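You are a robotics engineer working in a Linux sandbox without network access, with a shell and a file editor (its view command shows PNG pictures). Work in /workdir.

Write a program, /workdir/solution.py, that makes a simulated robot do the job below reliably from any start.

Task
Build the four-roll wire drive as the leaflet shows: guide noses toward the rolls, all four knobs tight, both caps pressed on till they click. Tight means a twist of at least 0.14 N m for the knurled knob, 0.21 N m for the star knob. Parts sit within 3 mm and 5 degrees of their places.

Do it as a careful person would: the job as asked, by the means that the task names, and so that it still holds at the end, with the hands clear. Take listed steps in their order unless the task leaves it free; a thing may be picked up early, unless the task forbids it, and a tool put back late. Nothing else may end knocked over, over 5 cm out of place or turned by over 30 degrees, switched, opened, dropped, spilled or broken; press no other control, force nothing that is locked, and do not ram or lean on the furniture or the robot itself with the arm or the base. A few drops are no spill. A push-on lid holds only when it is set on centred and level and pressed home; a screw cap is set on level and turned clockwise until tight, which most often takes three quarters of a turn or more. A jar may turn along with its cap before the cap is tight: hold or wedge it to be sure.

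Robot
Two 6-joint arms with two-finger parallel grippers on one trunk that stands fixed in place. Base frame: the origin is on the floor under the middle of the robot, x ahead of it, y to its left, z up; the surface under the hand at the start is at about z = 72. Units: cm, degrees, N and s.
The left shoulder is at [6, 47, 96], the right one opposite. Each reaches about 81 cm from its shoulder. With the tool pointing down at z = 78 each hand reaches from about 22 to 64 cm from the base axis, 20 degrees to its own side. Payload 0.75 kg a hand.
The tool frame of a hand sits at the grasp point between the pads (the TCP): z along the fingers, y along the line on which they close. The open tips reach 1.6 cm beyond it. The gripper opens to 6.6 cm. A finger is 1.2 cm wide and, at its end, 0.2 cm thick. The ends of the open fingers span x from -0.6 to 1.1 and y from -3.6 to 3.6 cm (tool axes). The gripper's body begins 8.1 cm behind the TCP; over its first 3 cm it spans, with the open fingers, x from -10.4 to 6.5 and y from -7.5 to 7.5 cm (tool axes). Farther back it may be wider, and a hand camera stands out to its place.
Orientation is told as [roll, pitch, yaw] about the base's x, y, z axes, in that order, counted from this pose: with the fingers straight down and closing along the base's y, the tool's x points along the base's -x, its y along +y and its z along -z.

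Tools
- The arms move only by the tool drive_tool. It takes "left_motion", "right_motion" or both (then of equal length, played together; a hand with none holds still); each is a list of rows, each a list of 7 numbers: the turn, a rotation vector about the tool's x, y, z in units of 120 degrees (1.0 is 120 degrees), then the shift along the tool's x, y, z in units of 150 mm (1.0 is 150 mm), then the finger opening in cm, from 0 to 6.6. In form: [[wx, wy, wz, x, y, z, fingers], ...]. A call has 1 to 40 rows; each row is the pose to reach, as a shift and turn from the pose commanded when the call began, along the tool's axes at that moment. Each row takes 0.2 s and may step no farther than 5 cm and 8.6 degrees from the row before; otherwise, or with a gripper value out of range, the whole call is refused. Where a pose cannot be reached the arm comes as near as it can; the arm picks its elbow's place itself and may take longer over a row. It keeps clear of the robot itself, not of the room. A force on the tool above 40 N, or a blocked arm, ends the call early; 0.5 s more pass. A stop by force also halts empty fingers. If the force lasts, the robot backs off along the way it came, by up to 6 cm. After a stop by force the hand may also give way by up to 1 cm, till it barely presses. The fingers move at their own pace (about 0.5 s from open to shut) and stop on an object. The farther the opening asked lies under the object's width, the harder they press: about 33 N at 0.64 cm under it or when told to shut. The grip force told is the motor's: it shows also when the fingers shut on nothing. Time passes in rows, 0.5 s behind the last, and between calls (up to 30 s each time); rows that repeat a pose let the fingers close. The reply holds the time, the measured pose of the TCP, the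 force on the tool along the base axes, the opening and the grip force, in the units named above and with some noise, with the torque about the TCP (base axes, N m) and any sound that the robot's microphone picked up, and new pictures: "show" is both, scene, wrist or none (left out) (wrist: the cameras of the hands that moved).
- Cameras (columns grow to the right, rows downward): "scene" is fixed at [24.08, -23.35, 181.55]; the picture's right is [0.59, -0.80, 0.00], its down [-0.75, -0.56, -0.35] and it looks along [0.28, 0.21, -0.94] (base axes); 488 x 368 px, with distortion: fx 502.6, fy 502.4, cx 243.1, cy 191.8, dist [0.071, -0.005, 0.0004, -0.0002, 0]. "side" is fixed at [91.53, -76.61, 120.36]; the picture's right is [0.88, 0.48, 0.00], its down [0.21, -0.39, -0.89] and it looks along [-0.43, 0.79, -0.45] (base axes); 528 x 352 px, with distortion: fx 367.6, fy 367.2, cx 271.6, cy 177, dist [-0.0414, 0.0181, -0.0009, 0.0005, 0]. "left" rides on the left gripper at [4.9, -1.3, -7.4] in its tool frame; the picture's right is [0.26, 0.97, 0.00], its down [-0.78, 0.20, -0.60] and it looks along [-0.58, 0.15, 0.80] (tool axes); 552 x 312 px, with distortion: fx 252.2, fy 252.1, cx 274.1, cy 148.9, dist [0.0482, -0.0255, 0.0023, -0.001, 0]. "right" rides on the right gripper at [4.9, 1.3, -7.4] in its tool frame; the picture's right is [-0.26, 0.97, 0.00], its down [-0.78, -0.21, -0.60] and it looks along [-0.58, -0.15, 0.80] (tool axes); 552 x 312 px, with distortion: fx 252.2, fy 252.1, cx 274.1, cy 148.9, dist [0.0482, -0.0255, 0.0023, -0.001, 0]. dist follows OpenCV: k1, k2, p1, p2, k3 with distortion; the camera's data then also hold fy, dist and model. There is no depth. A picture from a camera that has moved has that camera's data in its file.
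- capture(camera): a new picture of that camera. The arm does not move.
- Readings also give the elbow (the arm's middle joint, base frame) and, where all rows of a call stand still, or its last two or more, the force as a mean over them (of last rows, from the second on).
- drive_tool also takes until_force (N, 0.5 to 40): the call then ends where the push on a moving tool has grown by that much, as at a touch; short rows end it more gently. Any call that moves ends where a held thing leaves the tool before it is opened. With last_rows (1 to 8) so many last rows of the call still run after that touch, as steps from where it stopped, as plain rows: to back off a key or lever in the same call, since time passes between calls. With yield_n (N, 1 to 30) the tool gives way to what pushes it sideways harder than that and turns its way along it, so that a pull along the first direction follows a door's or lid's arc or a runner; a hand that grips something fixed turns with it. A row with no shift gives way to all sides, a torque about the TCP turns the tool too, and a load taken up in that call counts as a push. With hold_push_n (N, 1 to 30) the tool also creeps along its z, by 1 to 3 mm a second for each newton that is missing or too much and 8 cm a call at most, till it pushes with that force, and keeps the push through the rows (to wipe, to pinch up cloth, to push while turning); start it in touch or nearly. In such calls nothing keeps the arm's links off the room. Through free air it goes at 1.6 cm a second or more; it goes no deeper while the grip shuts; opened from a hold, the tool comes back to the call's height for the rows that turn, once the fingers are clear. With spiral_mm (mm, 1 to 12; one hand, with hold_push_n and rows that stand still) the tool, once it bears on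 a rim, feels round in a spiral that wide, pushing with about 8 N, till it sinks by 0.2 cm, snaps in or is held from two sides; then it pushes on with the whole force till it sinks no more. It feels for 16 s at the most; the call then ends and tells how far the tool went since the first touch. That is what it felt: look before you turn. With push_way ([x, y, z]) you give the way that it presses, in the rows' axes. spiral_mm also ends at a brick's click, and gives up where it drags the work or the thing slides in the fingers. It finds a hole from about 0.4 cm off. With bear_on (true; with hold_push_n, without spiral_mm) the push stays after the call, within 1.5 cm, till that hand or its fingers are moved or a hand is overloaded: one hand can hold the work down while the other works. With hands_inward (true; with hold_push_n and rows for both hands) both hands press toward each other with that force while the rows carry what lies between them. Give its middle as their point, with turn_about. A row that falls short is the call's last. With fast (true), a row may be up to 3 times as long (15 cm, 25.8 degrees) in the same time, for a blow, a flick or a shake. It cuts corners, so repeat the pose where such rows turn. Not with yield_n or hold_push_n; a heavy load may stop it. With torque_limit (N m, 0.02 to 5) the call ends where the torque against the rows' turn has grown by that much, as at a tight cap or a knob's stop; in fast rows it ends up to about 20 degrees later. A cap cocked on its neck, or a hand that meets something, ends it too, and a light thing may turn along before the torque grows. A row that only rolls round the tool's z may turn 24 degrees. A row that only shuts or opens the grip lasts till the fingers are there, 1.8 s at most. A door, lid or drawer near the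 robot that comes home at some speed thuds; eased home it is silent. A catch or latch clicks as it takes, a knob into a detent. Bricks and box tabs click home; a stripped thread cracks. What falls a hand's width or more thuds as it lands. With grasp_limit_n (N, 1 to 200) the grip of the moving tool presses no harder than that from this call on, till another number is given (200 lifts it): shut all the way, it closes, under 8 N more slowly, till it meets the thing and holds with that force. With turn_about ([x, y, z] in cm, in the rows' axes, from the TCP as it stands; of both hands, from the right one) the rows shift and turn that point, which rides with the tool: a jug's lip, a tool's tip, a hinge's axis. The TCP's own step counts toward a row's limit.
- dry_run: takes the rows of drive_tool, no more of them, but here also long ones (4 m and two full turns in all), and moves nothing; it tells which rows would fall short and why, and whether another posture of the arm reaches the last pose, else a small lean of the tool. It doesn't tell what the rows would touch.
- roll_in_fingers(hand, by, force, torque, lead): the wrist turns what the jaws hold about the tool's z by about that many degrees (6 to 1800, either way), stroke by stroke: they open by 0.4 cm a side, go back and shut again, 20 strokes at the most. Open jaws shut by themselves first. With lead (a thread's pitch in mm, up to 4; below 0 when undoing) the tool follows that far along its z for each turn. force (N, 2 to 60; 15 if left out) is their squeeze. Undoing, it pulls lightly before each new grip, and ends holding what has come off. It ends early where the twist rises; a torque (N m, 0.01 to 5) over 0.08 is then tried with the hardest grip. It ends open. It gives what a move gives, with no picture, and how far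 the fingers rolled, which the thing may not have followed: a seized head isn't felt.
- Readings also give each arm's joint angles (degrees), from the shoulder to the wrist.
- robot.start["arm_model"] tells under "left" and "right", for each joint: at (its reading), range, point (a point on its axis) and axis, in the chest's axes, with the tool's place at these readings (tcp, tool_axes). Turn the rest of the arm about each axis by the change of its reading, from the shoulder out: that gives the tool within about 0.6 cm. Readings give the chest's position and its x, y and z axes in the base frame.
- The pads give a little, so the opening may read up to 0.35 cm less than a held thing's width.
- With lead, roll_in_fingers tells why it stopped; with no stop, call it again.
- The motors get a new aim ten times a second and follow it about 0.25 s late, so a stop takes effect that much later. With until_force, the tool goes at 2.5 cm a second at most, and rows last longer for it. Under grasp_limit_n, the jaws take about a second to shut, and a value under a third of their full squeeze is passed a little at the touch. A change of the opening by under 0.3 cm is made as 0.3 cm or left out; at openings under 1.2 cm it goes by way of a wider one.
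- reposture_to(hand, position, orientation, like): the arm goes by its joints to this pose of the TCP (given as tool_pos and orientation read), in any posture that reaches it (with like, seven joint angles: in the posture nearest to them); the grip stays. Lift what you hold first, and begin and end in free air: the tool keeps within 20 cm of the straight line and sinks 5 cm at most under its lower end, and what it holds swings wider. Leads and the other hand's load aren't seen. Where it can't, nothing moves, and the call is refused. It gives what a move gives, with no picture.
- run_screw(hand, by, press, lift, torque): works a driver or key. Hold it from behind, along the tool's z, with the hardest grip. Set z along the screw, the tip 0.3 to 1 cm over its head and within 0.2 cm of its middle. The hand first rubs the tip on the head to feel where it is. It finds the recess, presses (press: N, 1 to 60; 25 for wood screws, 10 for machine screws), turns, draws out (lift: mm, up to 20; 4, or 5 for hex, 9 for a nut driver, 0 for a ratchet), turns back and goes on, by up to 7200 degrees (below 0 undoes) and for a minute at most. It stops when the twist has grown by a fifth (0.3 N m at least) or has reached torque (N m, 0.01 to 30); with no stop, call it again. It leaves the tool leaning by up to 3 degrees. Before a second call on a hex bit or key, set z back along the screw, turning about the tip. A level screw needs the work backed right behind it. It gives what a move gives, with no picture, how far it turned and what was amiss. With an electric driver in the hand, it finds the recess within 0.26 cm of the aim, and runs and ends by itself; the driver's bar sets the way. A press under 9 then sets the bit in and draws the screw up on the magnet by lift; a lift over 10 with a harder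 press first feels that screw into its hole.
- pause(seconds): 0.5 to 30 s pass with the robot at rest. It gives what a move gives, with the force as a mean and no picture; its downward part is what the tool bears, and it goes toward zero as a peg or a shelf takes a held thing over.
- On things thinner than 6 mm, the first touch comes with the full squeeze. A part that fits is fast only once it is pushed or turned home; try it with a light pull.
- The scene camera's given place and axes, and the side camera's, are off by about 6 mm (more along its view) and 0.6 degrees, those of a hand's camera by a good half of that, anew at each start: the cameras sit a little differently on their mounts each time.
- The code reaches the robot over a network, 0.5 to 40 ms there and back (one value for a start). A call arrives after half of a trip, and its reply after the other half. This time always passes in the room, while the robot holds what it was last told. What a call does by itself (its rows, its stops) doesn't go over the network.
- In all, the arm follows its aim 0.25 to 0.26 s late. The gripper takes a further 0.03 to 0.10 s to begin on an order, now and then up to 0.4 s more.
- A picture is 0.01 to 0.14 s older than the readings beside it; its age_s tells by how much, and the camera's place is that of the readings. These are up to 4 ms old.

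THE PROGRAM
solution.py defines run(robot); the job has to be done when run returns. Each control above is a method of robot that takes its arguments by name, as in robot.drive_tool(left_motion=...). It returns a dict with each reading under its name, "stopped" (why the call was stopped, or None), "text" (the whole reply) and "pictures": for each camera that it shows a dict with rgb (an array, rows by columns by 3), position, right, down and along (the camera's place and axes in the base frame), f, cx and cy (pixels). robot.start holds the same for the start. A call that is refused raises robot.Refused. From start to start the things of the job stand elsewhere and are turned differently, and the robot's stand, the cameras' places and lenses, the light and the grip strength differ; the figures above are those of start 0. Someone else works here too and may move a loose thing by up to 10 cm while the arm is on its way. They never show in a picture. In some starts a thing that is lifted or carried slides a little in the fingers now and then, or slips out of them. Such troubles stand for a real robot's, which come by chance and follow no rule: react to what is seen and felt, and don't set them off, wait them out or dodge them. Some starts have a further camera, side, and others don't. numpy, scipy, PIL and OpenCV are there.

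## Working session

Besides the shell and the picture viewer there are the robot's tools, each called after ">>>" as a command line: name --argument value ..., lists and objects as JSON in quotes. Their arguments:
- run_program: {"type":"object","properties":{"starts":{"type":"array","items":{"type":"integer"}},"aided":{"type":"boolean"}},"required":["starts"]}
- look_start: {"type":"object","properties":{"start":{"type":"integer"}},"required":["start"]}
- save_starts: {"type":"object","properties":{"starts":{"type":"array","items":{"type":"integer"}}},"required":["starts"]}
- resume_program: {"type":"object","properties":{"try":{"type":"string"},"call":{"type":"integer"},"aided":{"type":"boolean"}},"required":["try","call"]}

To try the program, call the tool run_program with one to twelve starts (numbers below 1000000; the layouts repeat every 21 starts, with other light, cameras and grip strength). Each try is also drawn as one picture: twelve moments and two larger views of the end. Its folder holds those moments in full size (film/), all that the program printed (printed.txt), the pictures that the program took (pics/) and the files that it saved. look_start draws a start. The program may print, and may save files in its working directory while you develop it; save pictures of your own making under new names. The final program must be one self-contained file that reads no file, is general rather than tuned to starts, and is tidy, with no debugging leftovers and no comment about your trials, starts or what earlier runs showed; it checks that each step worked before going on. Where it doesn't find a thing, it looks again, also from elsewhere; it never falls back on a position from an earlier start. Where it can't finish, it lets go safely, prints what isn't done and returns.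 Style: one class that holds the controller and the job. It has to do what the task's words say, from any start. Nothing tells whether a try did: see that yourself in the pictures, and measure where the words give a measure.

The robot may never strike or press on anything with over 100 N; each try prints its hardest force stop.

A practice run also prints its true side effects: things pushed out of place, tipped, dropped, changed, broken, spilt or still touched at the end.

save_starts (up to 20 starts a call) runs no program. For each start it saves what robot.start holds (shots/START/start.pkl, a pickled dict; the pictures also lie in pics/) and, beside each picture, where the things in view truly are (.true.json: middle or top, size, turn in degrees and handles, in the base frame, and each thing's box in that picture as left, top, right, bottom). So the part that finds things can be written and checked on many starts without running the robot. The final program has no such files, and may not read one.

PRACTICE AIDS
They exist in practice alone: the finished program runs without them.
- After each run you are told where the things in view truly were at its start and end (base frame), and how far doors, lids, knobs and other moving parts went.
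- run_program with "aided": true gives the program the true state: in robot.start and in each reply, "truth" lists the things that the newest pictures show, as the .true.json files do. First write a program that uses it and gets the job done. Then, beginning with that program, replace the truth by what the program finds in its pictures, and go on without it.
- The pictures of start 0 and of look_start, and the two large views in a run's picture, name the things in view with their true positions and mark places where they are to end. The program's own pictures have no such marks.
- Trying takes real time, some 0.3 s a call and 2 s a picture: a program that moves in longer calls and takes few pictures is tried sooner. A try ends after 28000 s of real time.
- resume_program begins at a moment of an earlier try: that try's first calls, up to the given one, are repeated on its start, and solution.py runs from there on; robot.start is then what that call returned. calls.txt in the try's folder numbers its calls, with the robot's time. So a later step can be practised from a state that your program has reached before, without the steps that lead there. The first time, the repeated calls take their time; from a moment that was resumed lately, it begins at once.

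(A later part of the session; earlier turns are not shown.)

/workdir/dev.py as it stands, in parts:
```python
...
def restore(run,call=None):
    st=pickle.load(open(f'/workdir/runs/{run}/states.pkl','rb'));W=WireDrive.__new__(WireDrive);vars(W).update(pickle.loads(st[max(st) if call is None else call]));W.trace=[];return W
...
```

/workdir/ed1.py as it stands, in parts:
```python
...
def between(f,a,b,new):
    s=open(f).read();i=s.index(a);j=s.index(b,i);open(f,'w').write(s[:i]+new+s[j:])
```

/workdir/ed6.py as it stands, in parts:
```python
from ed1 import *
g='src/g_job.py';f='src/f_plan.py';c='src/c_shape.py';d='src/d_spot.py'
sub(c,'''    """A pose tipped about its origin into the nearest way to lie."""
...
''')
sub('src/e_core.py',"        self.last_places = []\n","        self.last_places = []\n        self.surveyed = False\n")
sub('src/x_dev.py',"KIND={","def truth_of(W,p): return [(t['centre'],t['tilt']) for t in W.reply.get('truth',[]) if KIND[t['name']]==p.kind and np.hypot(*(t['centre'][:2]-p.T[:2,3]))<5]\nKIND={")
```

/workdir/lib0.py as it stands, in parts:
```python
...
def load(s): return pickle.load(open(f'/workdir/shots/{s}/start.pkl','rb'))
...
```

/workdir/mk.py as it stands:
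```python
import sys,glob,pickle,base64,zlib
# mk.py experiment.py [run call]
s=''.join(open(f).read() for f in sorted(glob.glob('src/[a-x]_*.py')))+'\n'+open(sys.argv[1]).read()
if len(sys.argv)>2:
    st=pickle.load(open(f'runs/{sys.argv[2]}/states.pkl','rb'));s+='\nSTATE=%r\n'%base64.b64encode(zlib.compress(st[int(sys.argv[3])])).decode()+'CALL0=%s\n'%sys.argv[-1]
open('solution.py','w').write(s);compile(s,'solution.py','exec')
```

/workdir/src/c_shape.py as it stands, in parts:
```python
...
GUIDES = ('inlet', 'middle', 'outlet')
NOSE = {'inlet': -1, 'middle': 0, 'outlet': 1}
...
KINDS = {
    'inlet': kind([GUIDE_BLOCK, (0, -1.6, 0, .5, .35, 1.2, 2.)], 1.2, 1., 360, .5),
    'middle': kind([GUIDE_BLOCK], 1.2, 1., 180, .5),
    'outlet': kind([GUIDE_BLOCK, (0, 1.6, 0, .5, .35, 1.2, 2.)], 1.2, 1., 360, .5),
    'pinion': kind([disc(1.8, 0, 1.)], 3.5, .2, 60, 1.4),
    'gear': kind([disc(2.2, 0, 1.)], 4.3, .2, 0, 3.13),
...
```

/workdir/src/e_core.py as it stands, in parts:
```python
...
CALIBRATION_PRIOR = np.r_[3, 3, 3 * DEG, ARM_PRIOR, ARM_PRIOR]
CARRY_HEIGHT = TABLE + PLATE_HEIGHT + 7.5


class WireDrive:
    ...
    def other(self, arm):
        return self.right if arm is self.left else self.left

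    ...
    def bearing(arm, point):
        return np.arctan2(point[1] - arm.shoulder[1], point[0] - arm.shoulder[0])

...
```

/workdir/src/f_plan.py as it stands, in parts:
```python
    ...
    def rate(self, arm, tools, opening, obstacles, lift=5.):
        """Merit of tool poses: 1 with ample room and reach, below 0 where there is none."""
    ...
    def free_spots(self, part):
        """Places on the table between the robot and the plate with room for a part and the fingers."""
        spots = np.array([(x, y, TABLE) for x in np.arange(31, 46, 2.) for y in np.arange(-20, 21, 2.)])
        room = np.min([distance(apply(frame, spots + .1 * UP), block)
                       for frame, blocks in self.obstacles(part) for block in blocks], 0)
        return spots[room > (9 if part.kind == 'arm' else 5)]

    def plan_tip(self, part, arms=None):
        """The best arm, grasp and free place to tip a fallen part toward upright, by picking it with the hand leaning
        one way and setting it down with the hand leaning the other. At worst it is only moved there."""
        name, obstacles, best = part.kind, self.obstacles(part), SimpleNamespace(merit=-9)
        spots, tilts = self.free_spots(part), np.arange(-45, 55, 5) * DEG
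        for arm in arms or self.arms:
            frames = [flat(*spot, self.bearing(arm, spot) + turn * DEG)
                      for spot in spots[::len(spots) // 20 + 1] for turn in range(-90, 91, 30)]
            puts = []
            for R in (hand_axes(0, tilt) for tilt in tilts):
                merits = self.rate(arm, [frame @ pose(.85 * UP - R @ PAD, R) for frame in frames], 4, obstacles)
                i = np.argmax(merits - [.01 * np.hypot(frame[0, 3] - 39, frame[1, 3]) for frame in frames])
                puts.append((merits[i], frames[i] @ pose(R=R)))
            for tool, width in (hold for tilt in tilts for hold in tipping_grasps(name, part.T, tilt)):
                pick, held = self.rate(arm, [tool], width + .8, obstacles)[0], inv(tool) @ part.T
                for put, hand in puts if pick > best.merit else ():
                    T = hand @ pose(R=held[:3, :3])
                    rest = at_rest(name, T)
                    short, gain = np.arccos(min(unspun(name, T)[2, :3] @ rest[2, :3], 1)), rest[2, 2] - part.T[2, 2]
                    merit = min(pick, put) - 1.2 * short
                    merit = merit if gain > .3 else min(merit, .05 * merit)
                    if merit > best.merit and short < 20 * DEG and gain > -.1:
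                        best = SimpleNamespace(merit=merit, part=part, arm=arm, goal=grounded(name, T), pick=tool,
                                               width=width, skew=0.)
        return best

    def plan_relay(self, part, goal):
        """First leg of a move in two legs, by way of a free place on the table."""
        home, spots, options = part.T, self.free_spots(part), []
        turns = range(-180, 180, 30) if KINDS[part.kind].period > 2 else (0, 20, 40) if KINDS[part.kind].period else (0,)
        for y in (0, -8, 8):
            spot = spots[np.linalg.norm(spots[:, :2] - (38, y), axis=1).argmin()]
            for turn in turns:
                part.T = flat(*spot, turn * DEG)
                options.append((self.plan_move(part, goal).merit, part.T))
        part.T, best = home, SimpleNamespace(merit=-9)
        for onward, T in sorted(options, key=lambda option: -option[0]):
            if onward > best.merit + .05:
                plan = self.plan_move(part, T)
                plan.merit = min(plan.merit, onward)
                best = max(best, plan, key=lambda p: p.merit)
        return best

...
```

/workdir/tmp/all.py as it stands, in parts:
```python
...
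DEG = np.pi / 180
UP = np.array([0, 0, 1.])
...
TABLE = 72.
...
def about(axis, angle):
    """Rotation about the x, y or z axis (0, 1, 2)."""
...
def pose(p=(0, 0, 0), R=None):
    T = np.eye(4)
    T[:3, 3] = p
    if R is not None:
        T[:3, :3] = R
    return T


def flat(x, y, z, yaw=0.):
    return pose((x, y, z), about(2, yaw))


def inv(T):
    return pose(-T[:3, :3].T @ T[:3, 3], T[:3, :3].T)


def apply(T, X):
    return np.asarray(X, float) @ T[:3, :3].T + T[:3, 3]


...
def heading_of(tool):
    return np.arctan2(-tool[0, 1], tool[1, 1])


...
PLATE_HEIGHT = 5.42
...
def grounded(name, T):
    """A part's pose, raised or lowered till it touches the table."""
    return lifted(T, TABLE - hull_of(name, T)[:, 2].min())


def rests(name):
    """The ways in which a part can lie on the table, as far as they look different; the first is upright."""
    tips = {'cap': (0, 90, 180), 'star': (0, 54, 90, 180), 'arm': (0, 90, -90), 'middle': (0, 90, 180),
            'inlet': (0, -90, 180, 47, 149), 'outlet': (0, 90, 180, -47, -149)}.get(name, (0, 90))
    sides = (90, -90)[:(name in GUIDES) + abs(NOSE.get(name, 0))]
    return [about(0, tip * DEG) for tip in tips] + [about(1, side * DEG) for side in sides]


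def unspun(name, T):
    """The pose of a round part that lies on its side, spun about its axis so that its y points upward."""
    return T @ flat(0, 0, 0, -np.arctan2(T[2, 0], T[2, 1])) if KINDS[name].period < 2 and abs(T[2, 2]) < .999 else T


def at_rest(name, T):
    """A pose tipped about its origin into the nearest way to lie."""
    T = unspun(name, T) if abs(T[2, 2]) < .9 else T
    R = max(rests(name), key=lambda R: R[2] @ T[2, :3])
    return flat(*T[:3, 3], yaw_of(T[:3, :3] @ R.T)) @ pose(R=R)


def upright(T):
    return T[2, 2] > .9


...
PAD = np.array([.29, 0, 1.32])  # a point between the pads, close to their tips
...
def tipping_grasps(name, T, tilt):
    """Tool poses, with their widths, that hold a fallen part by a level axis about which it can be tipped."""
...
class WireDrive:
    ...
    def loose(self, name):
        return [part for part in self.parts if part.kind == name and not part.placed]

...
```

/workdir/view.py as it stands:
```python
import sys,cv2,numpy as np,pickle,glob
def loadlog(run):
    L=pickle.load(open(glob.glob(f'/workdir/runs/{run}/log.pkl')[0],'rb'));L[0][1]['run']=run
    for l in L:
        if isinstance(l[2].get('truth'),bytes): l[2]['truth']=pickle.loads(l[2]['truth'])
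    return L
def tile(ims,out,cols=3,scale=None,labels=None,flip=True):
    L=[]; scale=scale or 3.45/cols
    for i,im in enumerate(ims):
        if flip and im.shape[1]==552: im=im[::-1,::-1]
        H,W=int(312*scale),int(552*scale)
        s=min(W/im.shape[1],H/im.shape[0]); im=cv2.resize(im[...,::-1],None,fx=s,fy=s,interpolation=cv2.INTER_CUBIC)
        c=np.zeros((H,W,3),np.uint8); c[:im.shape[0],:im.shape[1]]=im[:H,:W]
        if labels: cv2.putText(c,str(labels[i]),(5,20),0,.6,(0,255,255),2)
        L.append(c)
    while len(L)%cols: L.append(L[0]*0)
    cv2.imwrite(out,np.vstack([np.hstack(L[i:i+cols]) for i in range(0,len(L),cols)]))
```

```bash
cd /workdir && cat ed1.py; cp -r src old/src_0520; python - <<'E'
from ed1 import *
s=open('src/f_plan.py').read()
a=s.index("    def plan_tip(");b=s.index("    def plan_relay(")
new='''    def leaning_merits(self, arm, spots, tilts, obstacles):
        """Frames at free places, turned several ways, and the merit of the hand at each tilt in each of them."""
        frames = [flat(*spot, self.bearing(arm, spot) + turn * DEG)
                  for spot in spots[::len(spots) // 20 + 1] for turn in range(-90, 91, 30)]
        merits = []
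        for R in (hand_axes(0, tilt) for tilt in tilts):
            tools = np.array(frames) @ pose(.85 * UP - R @ PAD, R)
            wrists = tools[:, :2, 3] - arm.links[-1] * tools[:, :2, 2]
            merits.append(np.minimum(self.rate(arm, tools, 4, obstacles), np.hypot(*wrists.T) - TRUNK_ROOM))
        return frames, np.array(merits)

    def plan_tip(self, part, arms=None):
        """The best arm, grasp and free place to tip a fallen part toward upright, by picking it with the hand leaning
        one way and setting it down with the hand leaning the other. At worst it is only moved to where that can be."""
        name, obstacles, best = part.kind, self.obstacles(part), SimpleNamespace(merit=-9)
        tilts = np.arange(-40, 55, 5) * DEG
        for arm in arms or self.arms:
            frames, puts = self.leaning_merits(arm, self.free_spots(part), tilts, obstacles)
            for tool, width in (hold for tilt in tilts for hold in tipping_grasps(name, part.T, tilt)):
                pick, held = self.rate(arm, [tool], width + .8, obstacles)[0], inv(tool) @ part.T
                for tilt, put in zip(tilts, puts) if pick > best.merit else ():
                    T = pose(R=hand_axes(0, tilt) @ held[:3, :3])
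                    rest = at_rest(name, T)
                    short, gain = np.arccos(min(unspun(name, T)[2, :3] @ rest[2, :3], 1)), rest[2, 2] - part.T[2, 2]
                    onward = 1 if upright(rest) else puts[1 if rest[0, 2] > 0 else -3]
                    merits = np.minimum(put, pick) - 1.2 * short
                    merits = (merits - .1 * (1 - np.clip(onward, -1, 1)) if gain > .3 else
                              np.minimum(merits, .05 * np.minimum(merits, onward)))
                    if merits.max() > best.merit and short < 20 * DEG and gain > -.1:
                        best = SimpleNamespace(merit=merits.max(), part=part, arm=arm, pick=tool, width=width, skew=0.,
                                               goal=grounded(name, frames[merits.argmax()] @ T))
        return best

'''
open('src/f_plan.py','w').write(s[:a]+new+s[b:])
s=open('src/e_core.py').read()
s=s.replace("CARRY_HEIGHT = TABLE + PLATE_HEIGHT + 7.5\n","CARRY_HEIGHT = TABLE + PLATE_HEIGHT + 7.5\nTRUNK_ROOM = 21.5  # a wrist keeps this far from the robot's own axis\n")
open('src/e_core.py','w').write(s)
E
cat t79.py
```

```text
import re
def sub(f,a,b):
    s=open(f).read();assert s.count(a)==1,(f,a,s.count(a));open(f,'w').write(s.replace(a,b))
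def between(f,a,b,new):
    s=open(f).read();i=s.index(a);j=s.index(b,i);open(f,'w').write(s[:i]+new+s[j:])
import dev,sys,pickle,time
from dev import *
import t78
dev.say=lambda *a:None
cases=t78.cases;res=t78.res;_,best=t78.evaluate((1,.2,.1))
for i,k in best.items():
    c=cases[i];T=res[i][1][-1][k][6];name=c['name']
    if upright(T): continue
    W=WireDrive.__new__(WireDrive);vars(W).update(c['W']);part=SimpleNamespace(kind=name,T=T,placed=False);W.parts=W.parts+[part];t0=time.time()
    p=W.plan_tip(part)
    def th(T): return '%d/%d'%(heading_of(T)/DEG,np.arctan2(T[:2,2]@(np.cos(heading_of(T)),np.sin(heading_of(T))),-T[2,2])/DEG)
    if p.merit==-9: print(i,name,'none');continue
    put=p.goal@inv(T)@p.pick
    print(i,name,T[:2,3],T[2,:3],p.arm.name,'%.2f'%p.merit,'pick',th(p.pick),'put',th(put),p.goal[:2,3],p.goal[2,:3],'real %.2f'%W.rate(p.arm,[put],p.width+.5,W.obstacles(part))[0],'%.1fs'%(time.time()-t0))
```

```bash
cd /workdir && cat > t84.py <<'E'
import dev,sys,pickle,time
from dev import *
dev.say=lambda *a:None
rng=np.random.default_rng(int(sys.argv[1]))
def th(T): return '%d/%d'%(heading_of(T)/DEG,np.arctan2(T[:2,2]@(np.cos(heading_of(T)),np.sin(heading_of(T))),-T[2,2])/DEG)
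for run in sys.argv[2:]:
  W=restore(run,None);st=pickle.load(open(f'runs/{run}/states.pkl','rb'))
  for k in sorted(st):
    W=restore(run,k)
    if len(W.parts)==18: break
  for name in ('cap','inlet','outlet','middle','cap','knurl'):
    part=W.loose(name)[0];home=part.T;R=rests(name)[rng.integers(1,len(rests(name)))]
    part.T=grounded(name,flat(*home[:3,3],rng.uniform(0,6.3))@pose(R=R));out=[];t0=time.time();first=part.T[2,:3].copy()
    for n in range(7):
        if upright(part.T): break
        p=W.plan_tip(part)
        if p.merit<-.3: out.append('none %.2f'%p.merit);break
        out.append('%s %.2f %s>%s @%d,%d'%(p.arm.name[0],p.merit,th(p.pick),th(p.goal@inv(part.T)@p.pick),*p.goal[:2,3]));part.T=grounded(name,at_rest(name,p.goal))
    print(name,home[:2,3].round(),first.round(1),'OK' if upright(part.T) else 'FAIL',' | '.join(out),'%.0fs'%(time.time()-t0));part.T=home
E
(python t84.py 1 026_start13 025_start1 025_start15 > tmp/o1.txt &  python t84.py 2 025_start3 025_start8 025_start19 > tmp/o2.txt; wait); cat tmp/o1.txt tmp/o2.txt
```

```text
cap [ 57.00 -30.00] [0.00 1.00 0.00] OK r 0.96 -106/-40>149/49 @31,-4 1s
inlet [57.00 19.00] [ 0.00  0.50 -0.90] OK l 0.05 -37/10>-13/10 @37,18 | l 0.67 -13/-40>16/49 @39,16 | l 0.95 -163/10>-47/-35 @31,20 2s
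outlet [54.00 32.00] [-1.00  0.00  0.00] OK l 0.95 112/-40>-123/49 @31,-4 1s
middle [69.00 26.00] [-1.00  0.00  0.00] OK l 0.57 -27/29>-12/-39 @35,20 1s
cap [ 57.00 -30.00] [0.00 1.00 0.00] OK r 0.05 57/0>47/0 @31,-20 | r 0.97 47/-40>149/49 @31,-4 2s
knurl [62.00 20.00] [0.00 1.00 0.00] OK l 0.85 -71/45>-137/-40 @31,20 1s
cap [ 54.00 -38.00] [ 0.00  0.00 -1.00] OK r 0.96 99/50>141/-40 @35,-10 | r 0.76 141/40>-7/-39 @31,-14 3s
inlet [48.00 26.00] [1.00 0.00 0.00] OK l 0.65 14/-25>-145/50 @33,8 1s
outlet [67.00 22.00] [-1.00  0.00  0.00] FAIL none -0.43 1s
middle [61.00 30.00] [ 0.00  0.00 -1.00] OK l 0.05 109/-5>-49/-5 @31,18 | l 0.96 -139/-39>-145/50 @33,8 | l 0.97 -145/-40>-145/49 @33,8 3s
cap [ 54.00 -38.00] [ 0.00  0.00 -1.00] OK r 0.97 103/50>141/-39 @35,-10 | r 0.76 141/40>-7/-39 @31,-14 3s
knurl [48.00 32.00] [0.00 1.00 0.00] OK l 0.76 -41/-29>-145/50 @33,8 1s
cap [ 45.00 -23.00] [0.00 1.00 0.00] OK r 0.85 -16/-35>-6/49 @41,0 1s
inlet [42.00 34.00] [0.00 0.70 0.70] OK l 0.95 4/-14>-66/29 @31,-10 1s
outlet [55.00 42.00] [0.00 1.00 0.00] OK l 0.05 11/-5>-47/-5 @31,20 | l 0.97 -47/-40>-143/49 @33,10 2s
middle [50.00 33.00] [-1.00  0.00  0.00] OK l 0.05 -4/-25>-151/-25 @31,0 | l 0.76 28/-29>-143/50 @33,10 2s
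cap [ 45.00 -23.00] [0.00 1.00 0.00] OK r 0.94 -102/-40>121/49 @31,0 1s
knurl [50.00 48.00] [0.00 1.00 0.00] OK l 0.05 -8/-25>-151/-25 @31,0 | l 0.76 -151/40>-115/-40 @31,10 2s
cap [ 45.00 -17.00] [ 0.00  0.00 -1.00] OK r 0.96 122/49>129/-40 @43,-16 | r 0.97 129/50>-42/-39 @31,-20 3s
inlet [51.00 39.00] [ 0.00  0.00 -1.00] OK l 0.96 -66/-40>-147/49 @33,4 | l 0.97 -147/-40>46/49 @41,14 2s
outlet [73.00 36.00] [ 0.00 -0.70  0.70] FAIL none -1.50 1s
middle [43.00 25.00] [0.00 1.00 0.00] OK l 0.74 172/-39>-97/49 @31,-14 1s
cap [ 45.00 -17.00] [ 0.00  0.00 -1.00] OK r 0.97 124/-40>129/49 @43,-16 | r 0.97 129/-40>129/49 @43,-16 3s
knurl [66.00 34.00] [0.00 1.00 0.00] OK l 0.05 9/20>-103/20 @41,14 | l 0.85 -103/-35>-149/49 @31,4 2s
cap [ 62.00 -34.00] [0.00 1.00 0.00] OK r 0.94 -32/50>-42/-39 @31,-20 1s
inlet [60.00 32.00] [ 0.00  0.00 -1.00] OK l 0.95 -125/-40>-147/49 @33,4 | l 0.97 32/50>32/-39 @33,4 2s
outlet [65.00 30.00] [ 0.00 -0.50 -0.90] FAIL none -2.35 1s
middle [65.00 17.00] [-1.00  0.00  0.00] OK l 0.29 -27/35>31/-40 @31,6 1s
cap [ 62.00 -34.00] [ 0.00  0.00 -1.00] OK r 0.96 -101/-39>135/50 @37,-16 | r 0.97 134/-40>135/49 @37,-16 3s
knurl [55.00 17.00] [0.00 1.00 0.00] OK l 0.05 -100/10>-118/9 @31,6 | l 0.86 -118/-35>-148/50 @31,6 2s
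cap [ 60.00 -30.00] [ 0.00  0.00 -1.00] OK r 0.96 -98/-40>147/50 @33,-4 | r 0.97 -32/49>-42/-39 @31,-20 3s
inlet [44.00 20.00] [-1.00  0.00  0.00] OK l 0.97 67/-40>53/49 @43,20 1s
outlet [69.00 17.00] [ 0.00  0.00 -1.00] OK l -0.04 4/50>-97/49 @31,-12 | r 0.97 172/50>110/-40 @35,-12 | r 0.95 110/50>-42/-39 @31,-20 3s
middle [59.00 32.00] [ 0.00  0.00 -1.00] OK l 0.96 -128/-40>-135/50 @35,18 | l 0.96 -135/-40>-142/49 @31,14 2s
cap [ 60.00 -30.00] [ 0.00  0.00 -1.00] OK r 0.96 -95/-40>147/50 @33,-4 | r 0.97 -32/49>-42/-39 @31,-20 3s
knurl [64.00 18.00] [0.00 1.00 0.00] FAIL none -2.45 1s
```

```bash
cd /workdir && python - <<'E'
from ed1 import *
between('src/c_shape.py','def tipping_grasps','def headroom','''def tipping_grasps(name, T, tilt):
    """Tool poses, with their widths, that hold a fallen part by a level axis, about which it can be tipped."""
    shape = KINDS[name]
    spins = range(0, 180, 15) if shape.period < 2 and T[2, 2] < -.9 else (0,)
    holds = [(about(2, spin * DEG)[:, 0], (0, 0, shape.low + .5), shape.width) for spin in spins]
    holds.append((UP, (0, 0, shape.height / 2), shape.height))
    if name in GUIDES:
        holds.append(((0, 1, 0), (0, .65 * NOSE[name], shape.low + .5), 2.2 + 1.3 * abs(NOSE[name])))
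    for axis, point, width in holds:
        for x, y, z in (T[:3, :3] @ axis, -T[:3, :3] @ axis):
            if abs(z) < .1:
                R = hand_axes(np.arctan2(-x, y), tilt)
                yield pose(apply(T, point) - R @ (PAD + (.15 * np.sign(tilt), 0, 0)), R), width


''')
E
(python t84.py 1 026_start13 025_start1 025_start15 > tmp/o1.txt &  python t84.py 2 025_start3 025_start8 025_start19 > tmp/o2.txt; wait); cat tmp/o1.txt tmp/o2.txt | grep -E "FAIL|0.05|0.0[0-4]"; python mk.py full.py; python lint.py
```

```text
cap [ 57.00 -30.00] [0.00 1.00 0.00] OK r 0.96 -106/-40>149/49 @31,-4 1s
inlet [57.00 19.00] [ 0.00  0.50 -0.90] OK l 0.05 -37/10>-13/10 @37,18 | l 0.67 -13/-40>16/49 @39,16 | l 0.95 -163/10>-47/-35 @31,20 2s
outlet [54.00 32.00] [-1.00  0.00  0.00] OK l 0.95 112/-40>-123/49 @31,-4 1s
middle [69.00 26.00] [-1.00  0.00  0.00] OK l 0.57 -27/29>-12/-39 @35,20 1s
cap [ 57.00 -30.00] [0.00 1.00 0.00] OK r 0.05 57/0>47/0 @31,-20 | r 0.97 47/-40>149/49 @31,-4 1s
knurl [62.00 20.00] [0.00 1.00 0.00] OK l 0.85 -71/45>-137/-40 @31,20 1s
cap [ 54.00 -38.00] [ 0.00  0.00 -1.00] OK r 0.96 99/50>141/-40 @35,-10 | r 0.76 141/40>-7/-39 @31,-14 2s
inlet [48.00 26.00] [1.00 0.00 0.00] OK l 0.65 14/-25>-145/50 @33,8 1s
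outlet [67.00 22.00] [-1.00  0.00  0.00] FAIL none -0.43 1s
middle [61.00 30.00] [ 0.00  0.00 -1.00] OK l 0.05 109/-5>-49/-5 @31,18 | l 0.96 -139/-39>-145/50 @33,8 | l 0.97 -145/-40>-145/49 @33,8 2s
cap [ 54.00 -38.00] [ 0.00  0.00 -1.00] OK r 0.97 103/50>141/-39 @35,-10 | r 0.76 141/40>-7/-39 @31,-14 3s
knurl [48.00 32.00] [0.00 1.00 0.00] OK l 0.76 -41/-29>-145/50 @33,8 1s
cap [ 45.00 -23.00] [0.00 1.00 0.00] OK r 0.85 -16/-35>-6/49 @41,0 1s
inlet [42.00 34.00] [0.00 0.70 0.70] OK l 0.95 4/-14>-66/29 @31,-10 1s
outlet [55.00 42.00] [0.00 1.00 0.00] OK l 0.05 11/-5>-47/-5 @31,20 | l 0.97 -47/-40>-143/49 @33,10 2s
middle [50.00 33.00] [-1.00  0.00  0.00] OK l 0.05 85/0>-47/0 @31,20 | l 0.97 42/-40>-143/49 @33,10 1s
cap [ 45.00 -23.00] [0.00 1.00 0.00] OK r 0.94 -102/-40>121/49 @31,0 1s
knurl [50.00 48.00] [0.00 1.00 0.00] OK l 0.05 81/0>-47/-29 @31,20 | l 0.97 42/-40>-143/49 @33,10 1s
cap [ 45.00 -17.00] [ 0.00  0.00 -1.00] OK r 0.96 122/49>129/-40 @43,-16 | r 0.97 129/50>-42/-39 @31,-20 2s
inlet [51.00 39.00] [ 0.00  0.00 -1.00] OK l 0.96 -66/-40>-147/49 @33,4 | l 0.97 -147/-40>46/49 @41,14 2s
outlet [73.00 36.00] [ 0.00 -0.70  0.70] FAIL none -1.50 1s
middle [43.00 25.00] [0.00 1.00 0.00] OK l 0.74 172/-39>-97/49 @31,-14 1s
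cap [ 45.00 -17.00] [ 0.00  0.00 -1.00] OK r 0.97 124/-40>129/49 @43,-16 | r 0.97 129/-40>129/49 @43,-16 2s
knurl [66.00 34.00] [0.00 1.00 0.00] OK l 0.05 9/20>-103/20 @41,14 | l 0.85 -103/-35>-149/49 @31,4 2s
cap [ 62.00 -34.00] [0.00 1.00 0.00] OK r 0.94 -32/50>-42/-39 @31,-20 1s
inlet [60.00 32.00] [ 0.00  0.00 -1.00] OK l 0.95 -125/-40>-147/49 @33,4 | l 0.97 32/50>32/-39 @33,4 2s
outlet [65.00 30.00] [ 0.00 -0.50 -0.90] FAIL none -2.35 1s
middle [65.00 17.00] [-1.00  0.00  0.00] OK l 0.29 -27/35>31/-40 @31,6 1s
cap [ 62.00 -34.00] [ 0.00  0.00 -1.00] OK r 0.96 -101/-39>135/50 @37,-16 | r 0.97 134/-40>135/49 @37,-16 2s
knurl [55.00 17.00] [0.00 1.00 0.00] OK l 0.05 -10/5>-118/-29 @31,6 | l 0.93 151/-40>-148/49 @31,6 2s
cap [ 60.00 -30.00] [ 0.00  0.00 -1.00] OK r 0.96 -98/-40>147/50 @33,-4 | r 0.97 -32/49>-42/-39 @31,-20 2s
inlet [44.00 20.00] [-1.00  0.00  0.00] OK l 0.97 67/-40>53/49 @43,20 1s
outlet [69.00 17.00] [ 0.00  0.00 -1.00] OK l -0.04 4/50>-97/49 @31,-12 | r 0.97 172/50>110/-40 @35,-12 | r 0.95 110/50>-42/-39 @31,-20 2s
middle [59.00 32.00] [ 0.00  0.00 -1.00] OK l 0.96 -128/-40>-135/50 @35,18 | l 0.96 -135/-40>-142/49 @31,14 1s
cap [ 60.00 -30.00] [ 0.00  0.00 -1.00] OK r 0.96 -95/-40>147/50 @33,-4 | r 0.97 -32/49>-42/-39 @31,-20 2s
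knurl [64.00 18.00] [0.00 1.00 0.00] OK l 0.05 -26/25>-52/-35 @31,14 | r 0.97 -142/-40>149/50 @31,-4 1s
undefined TAP in say
unused ['__init__', 'truepose', 'run']
```

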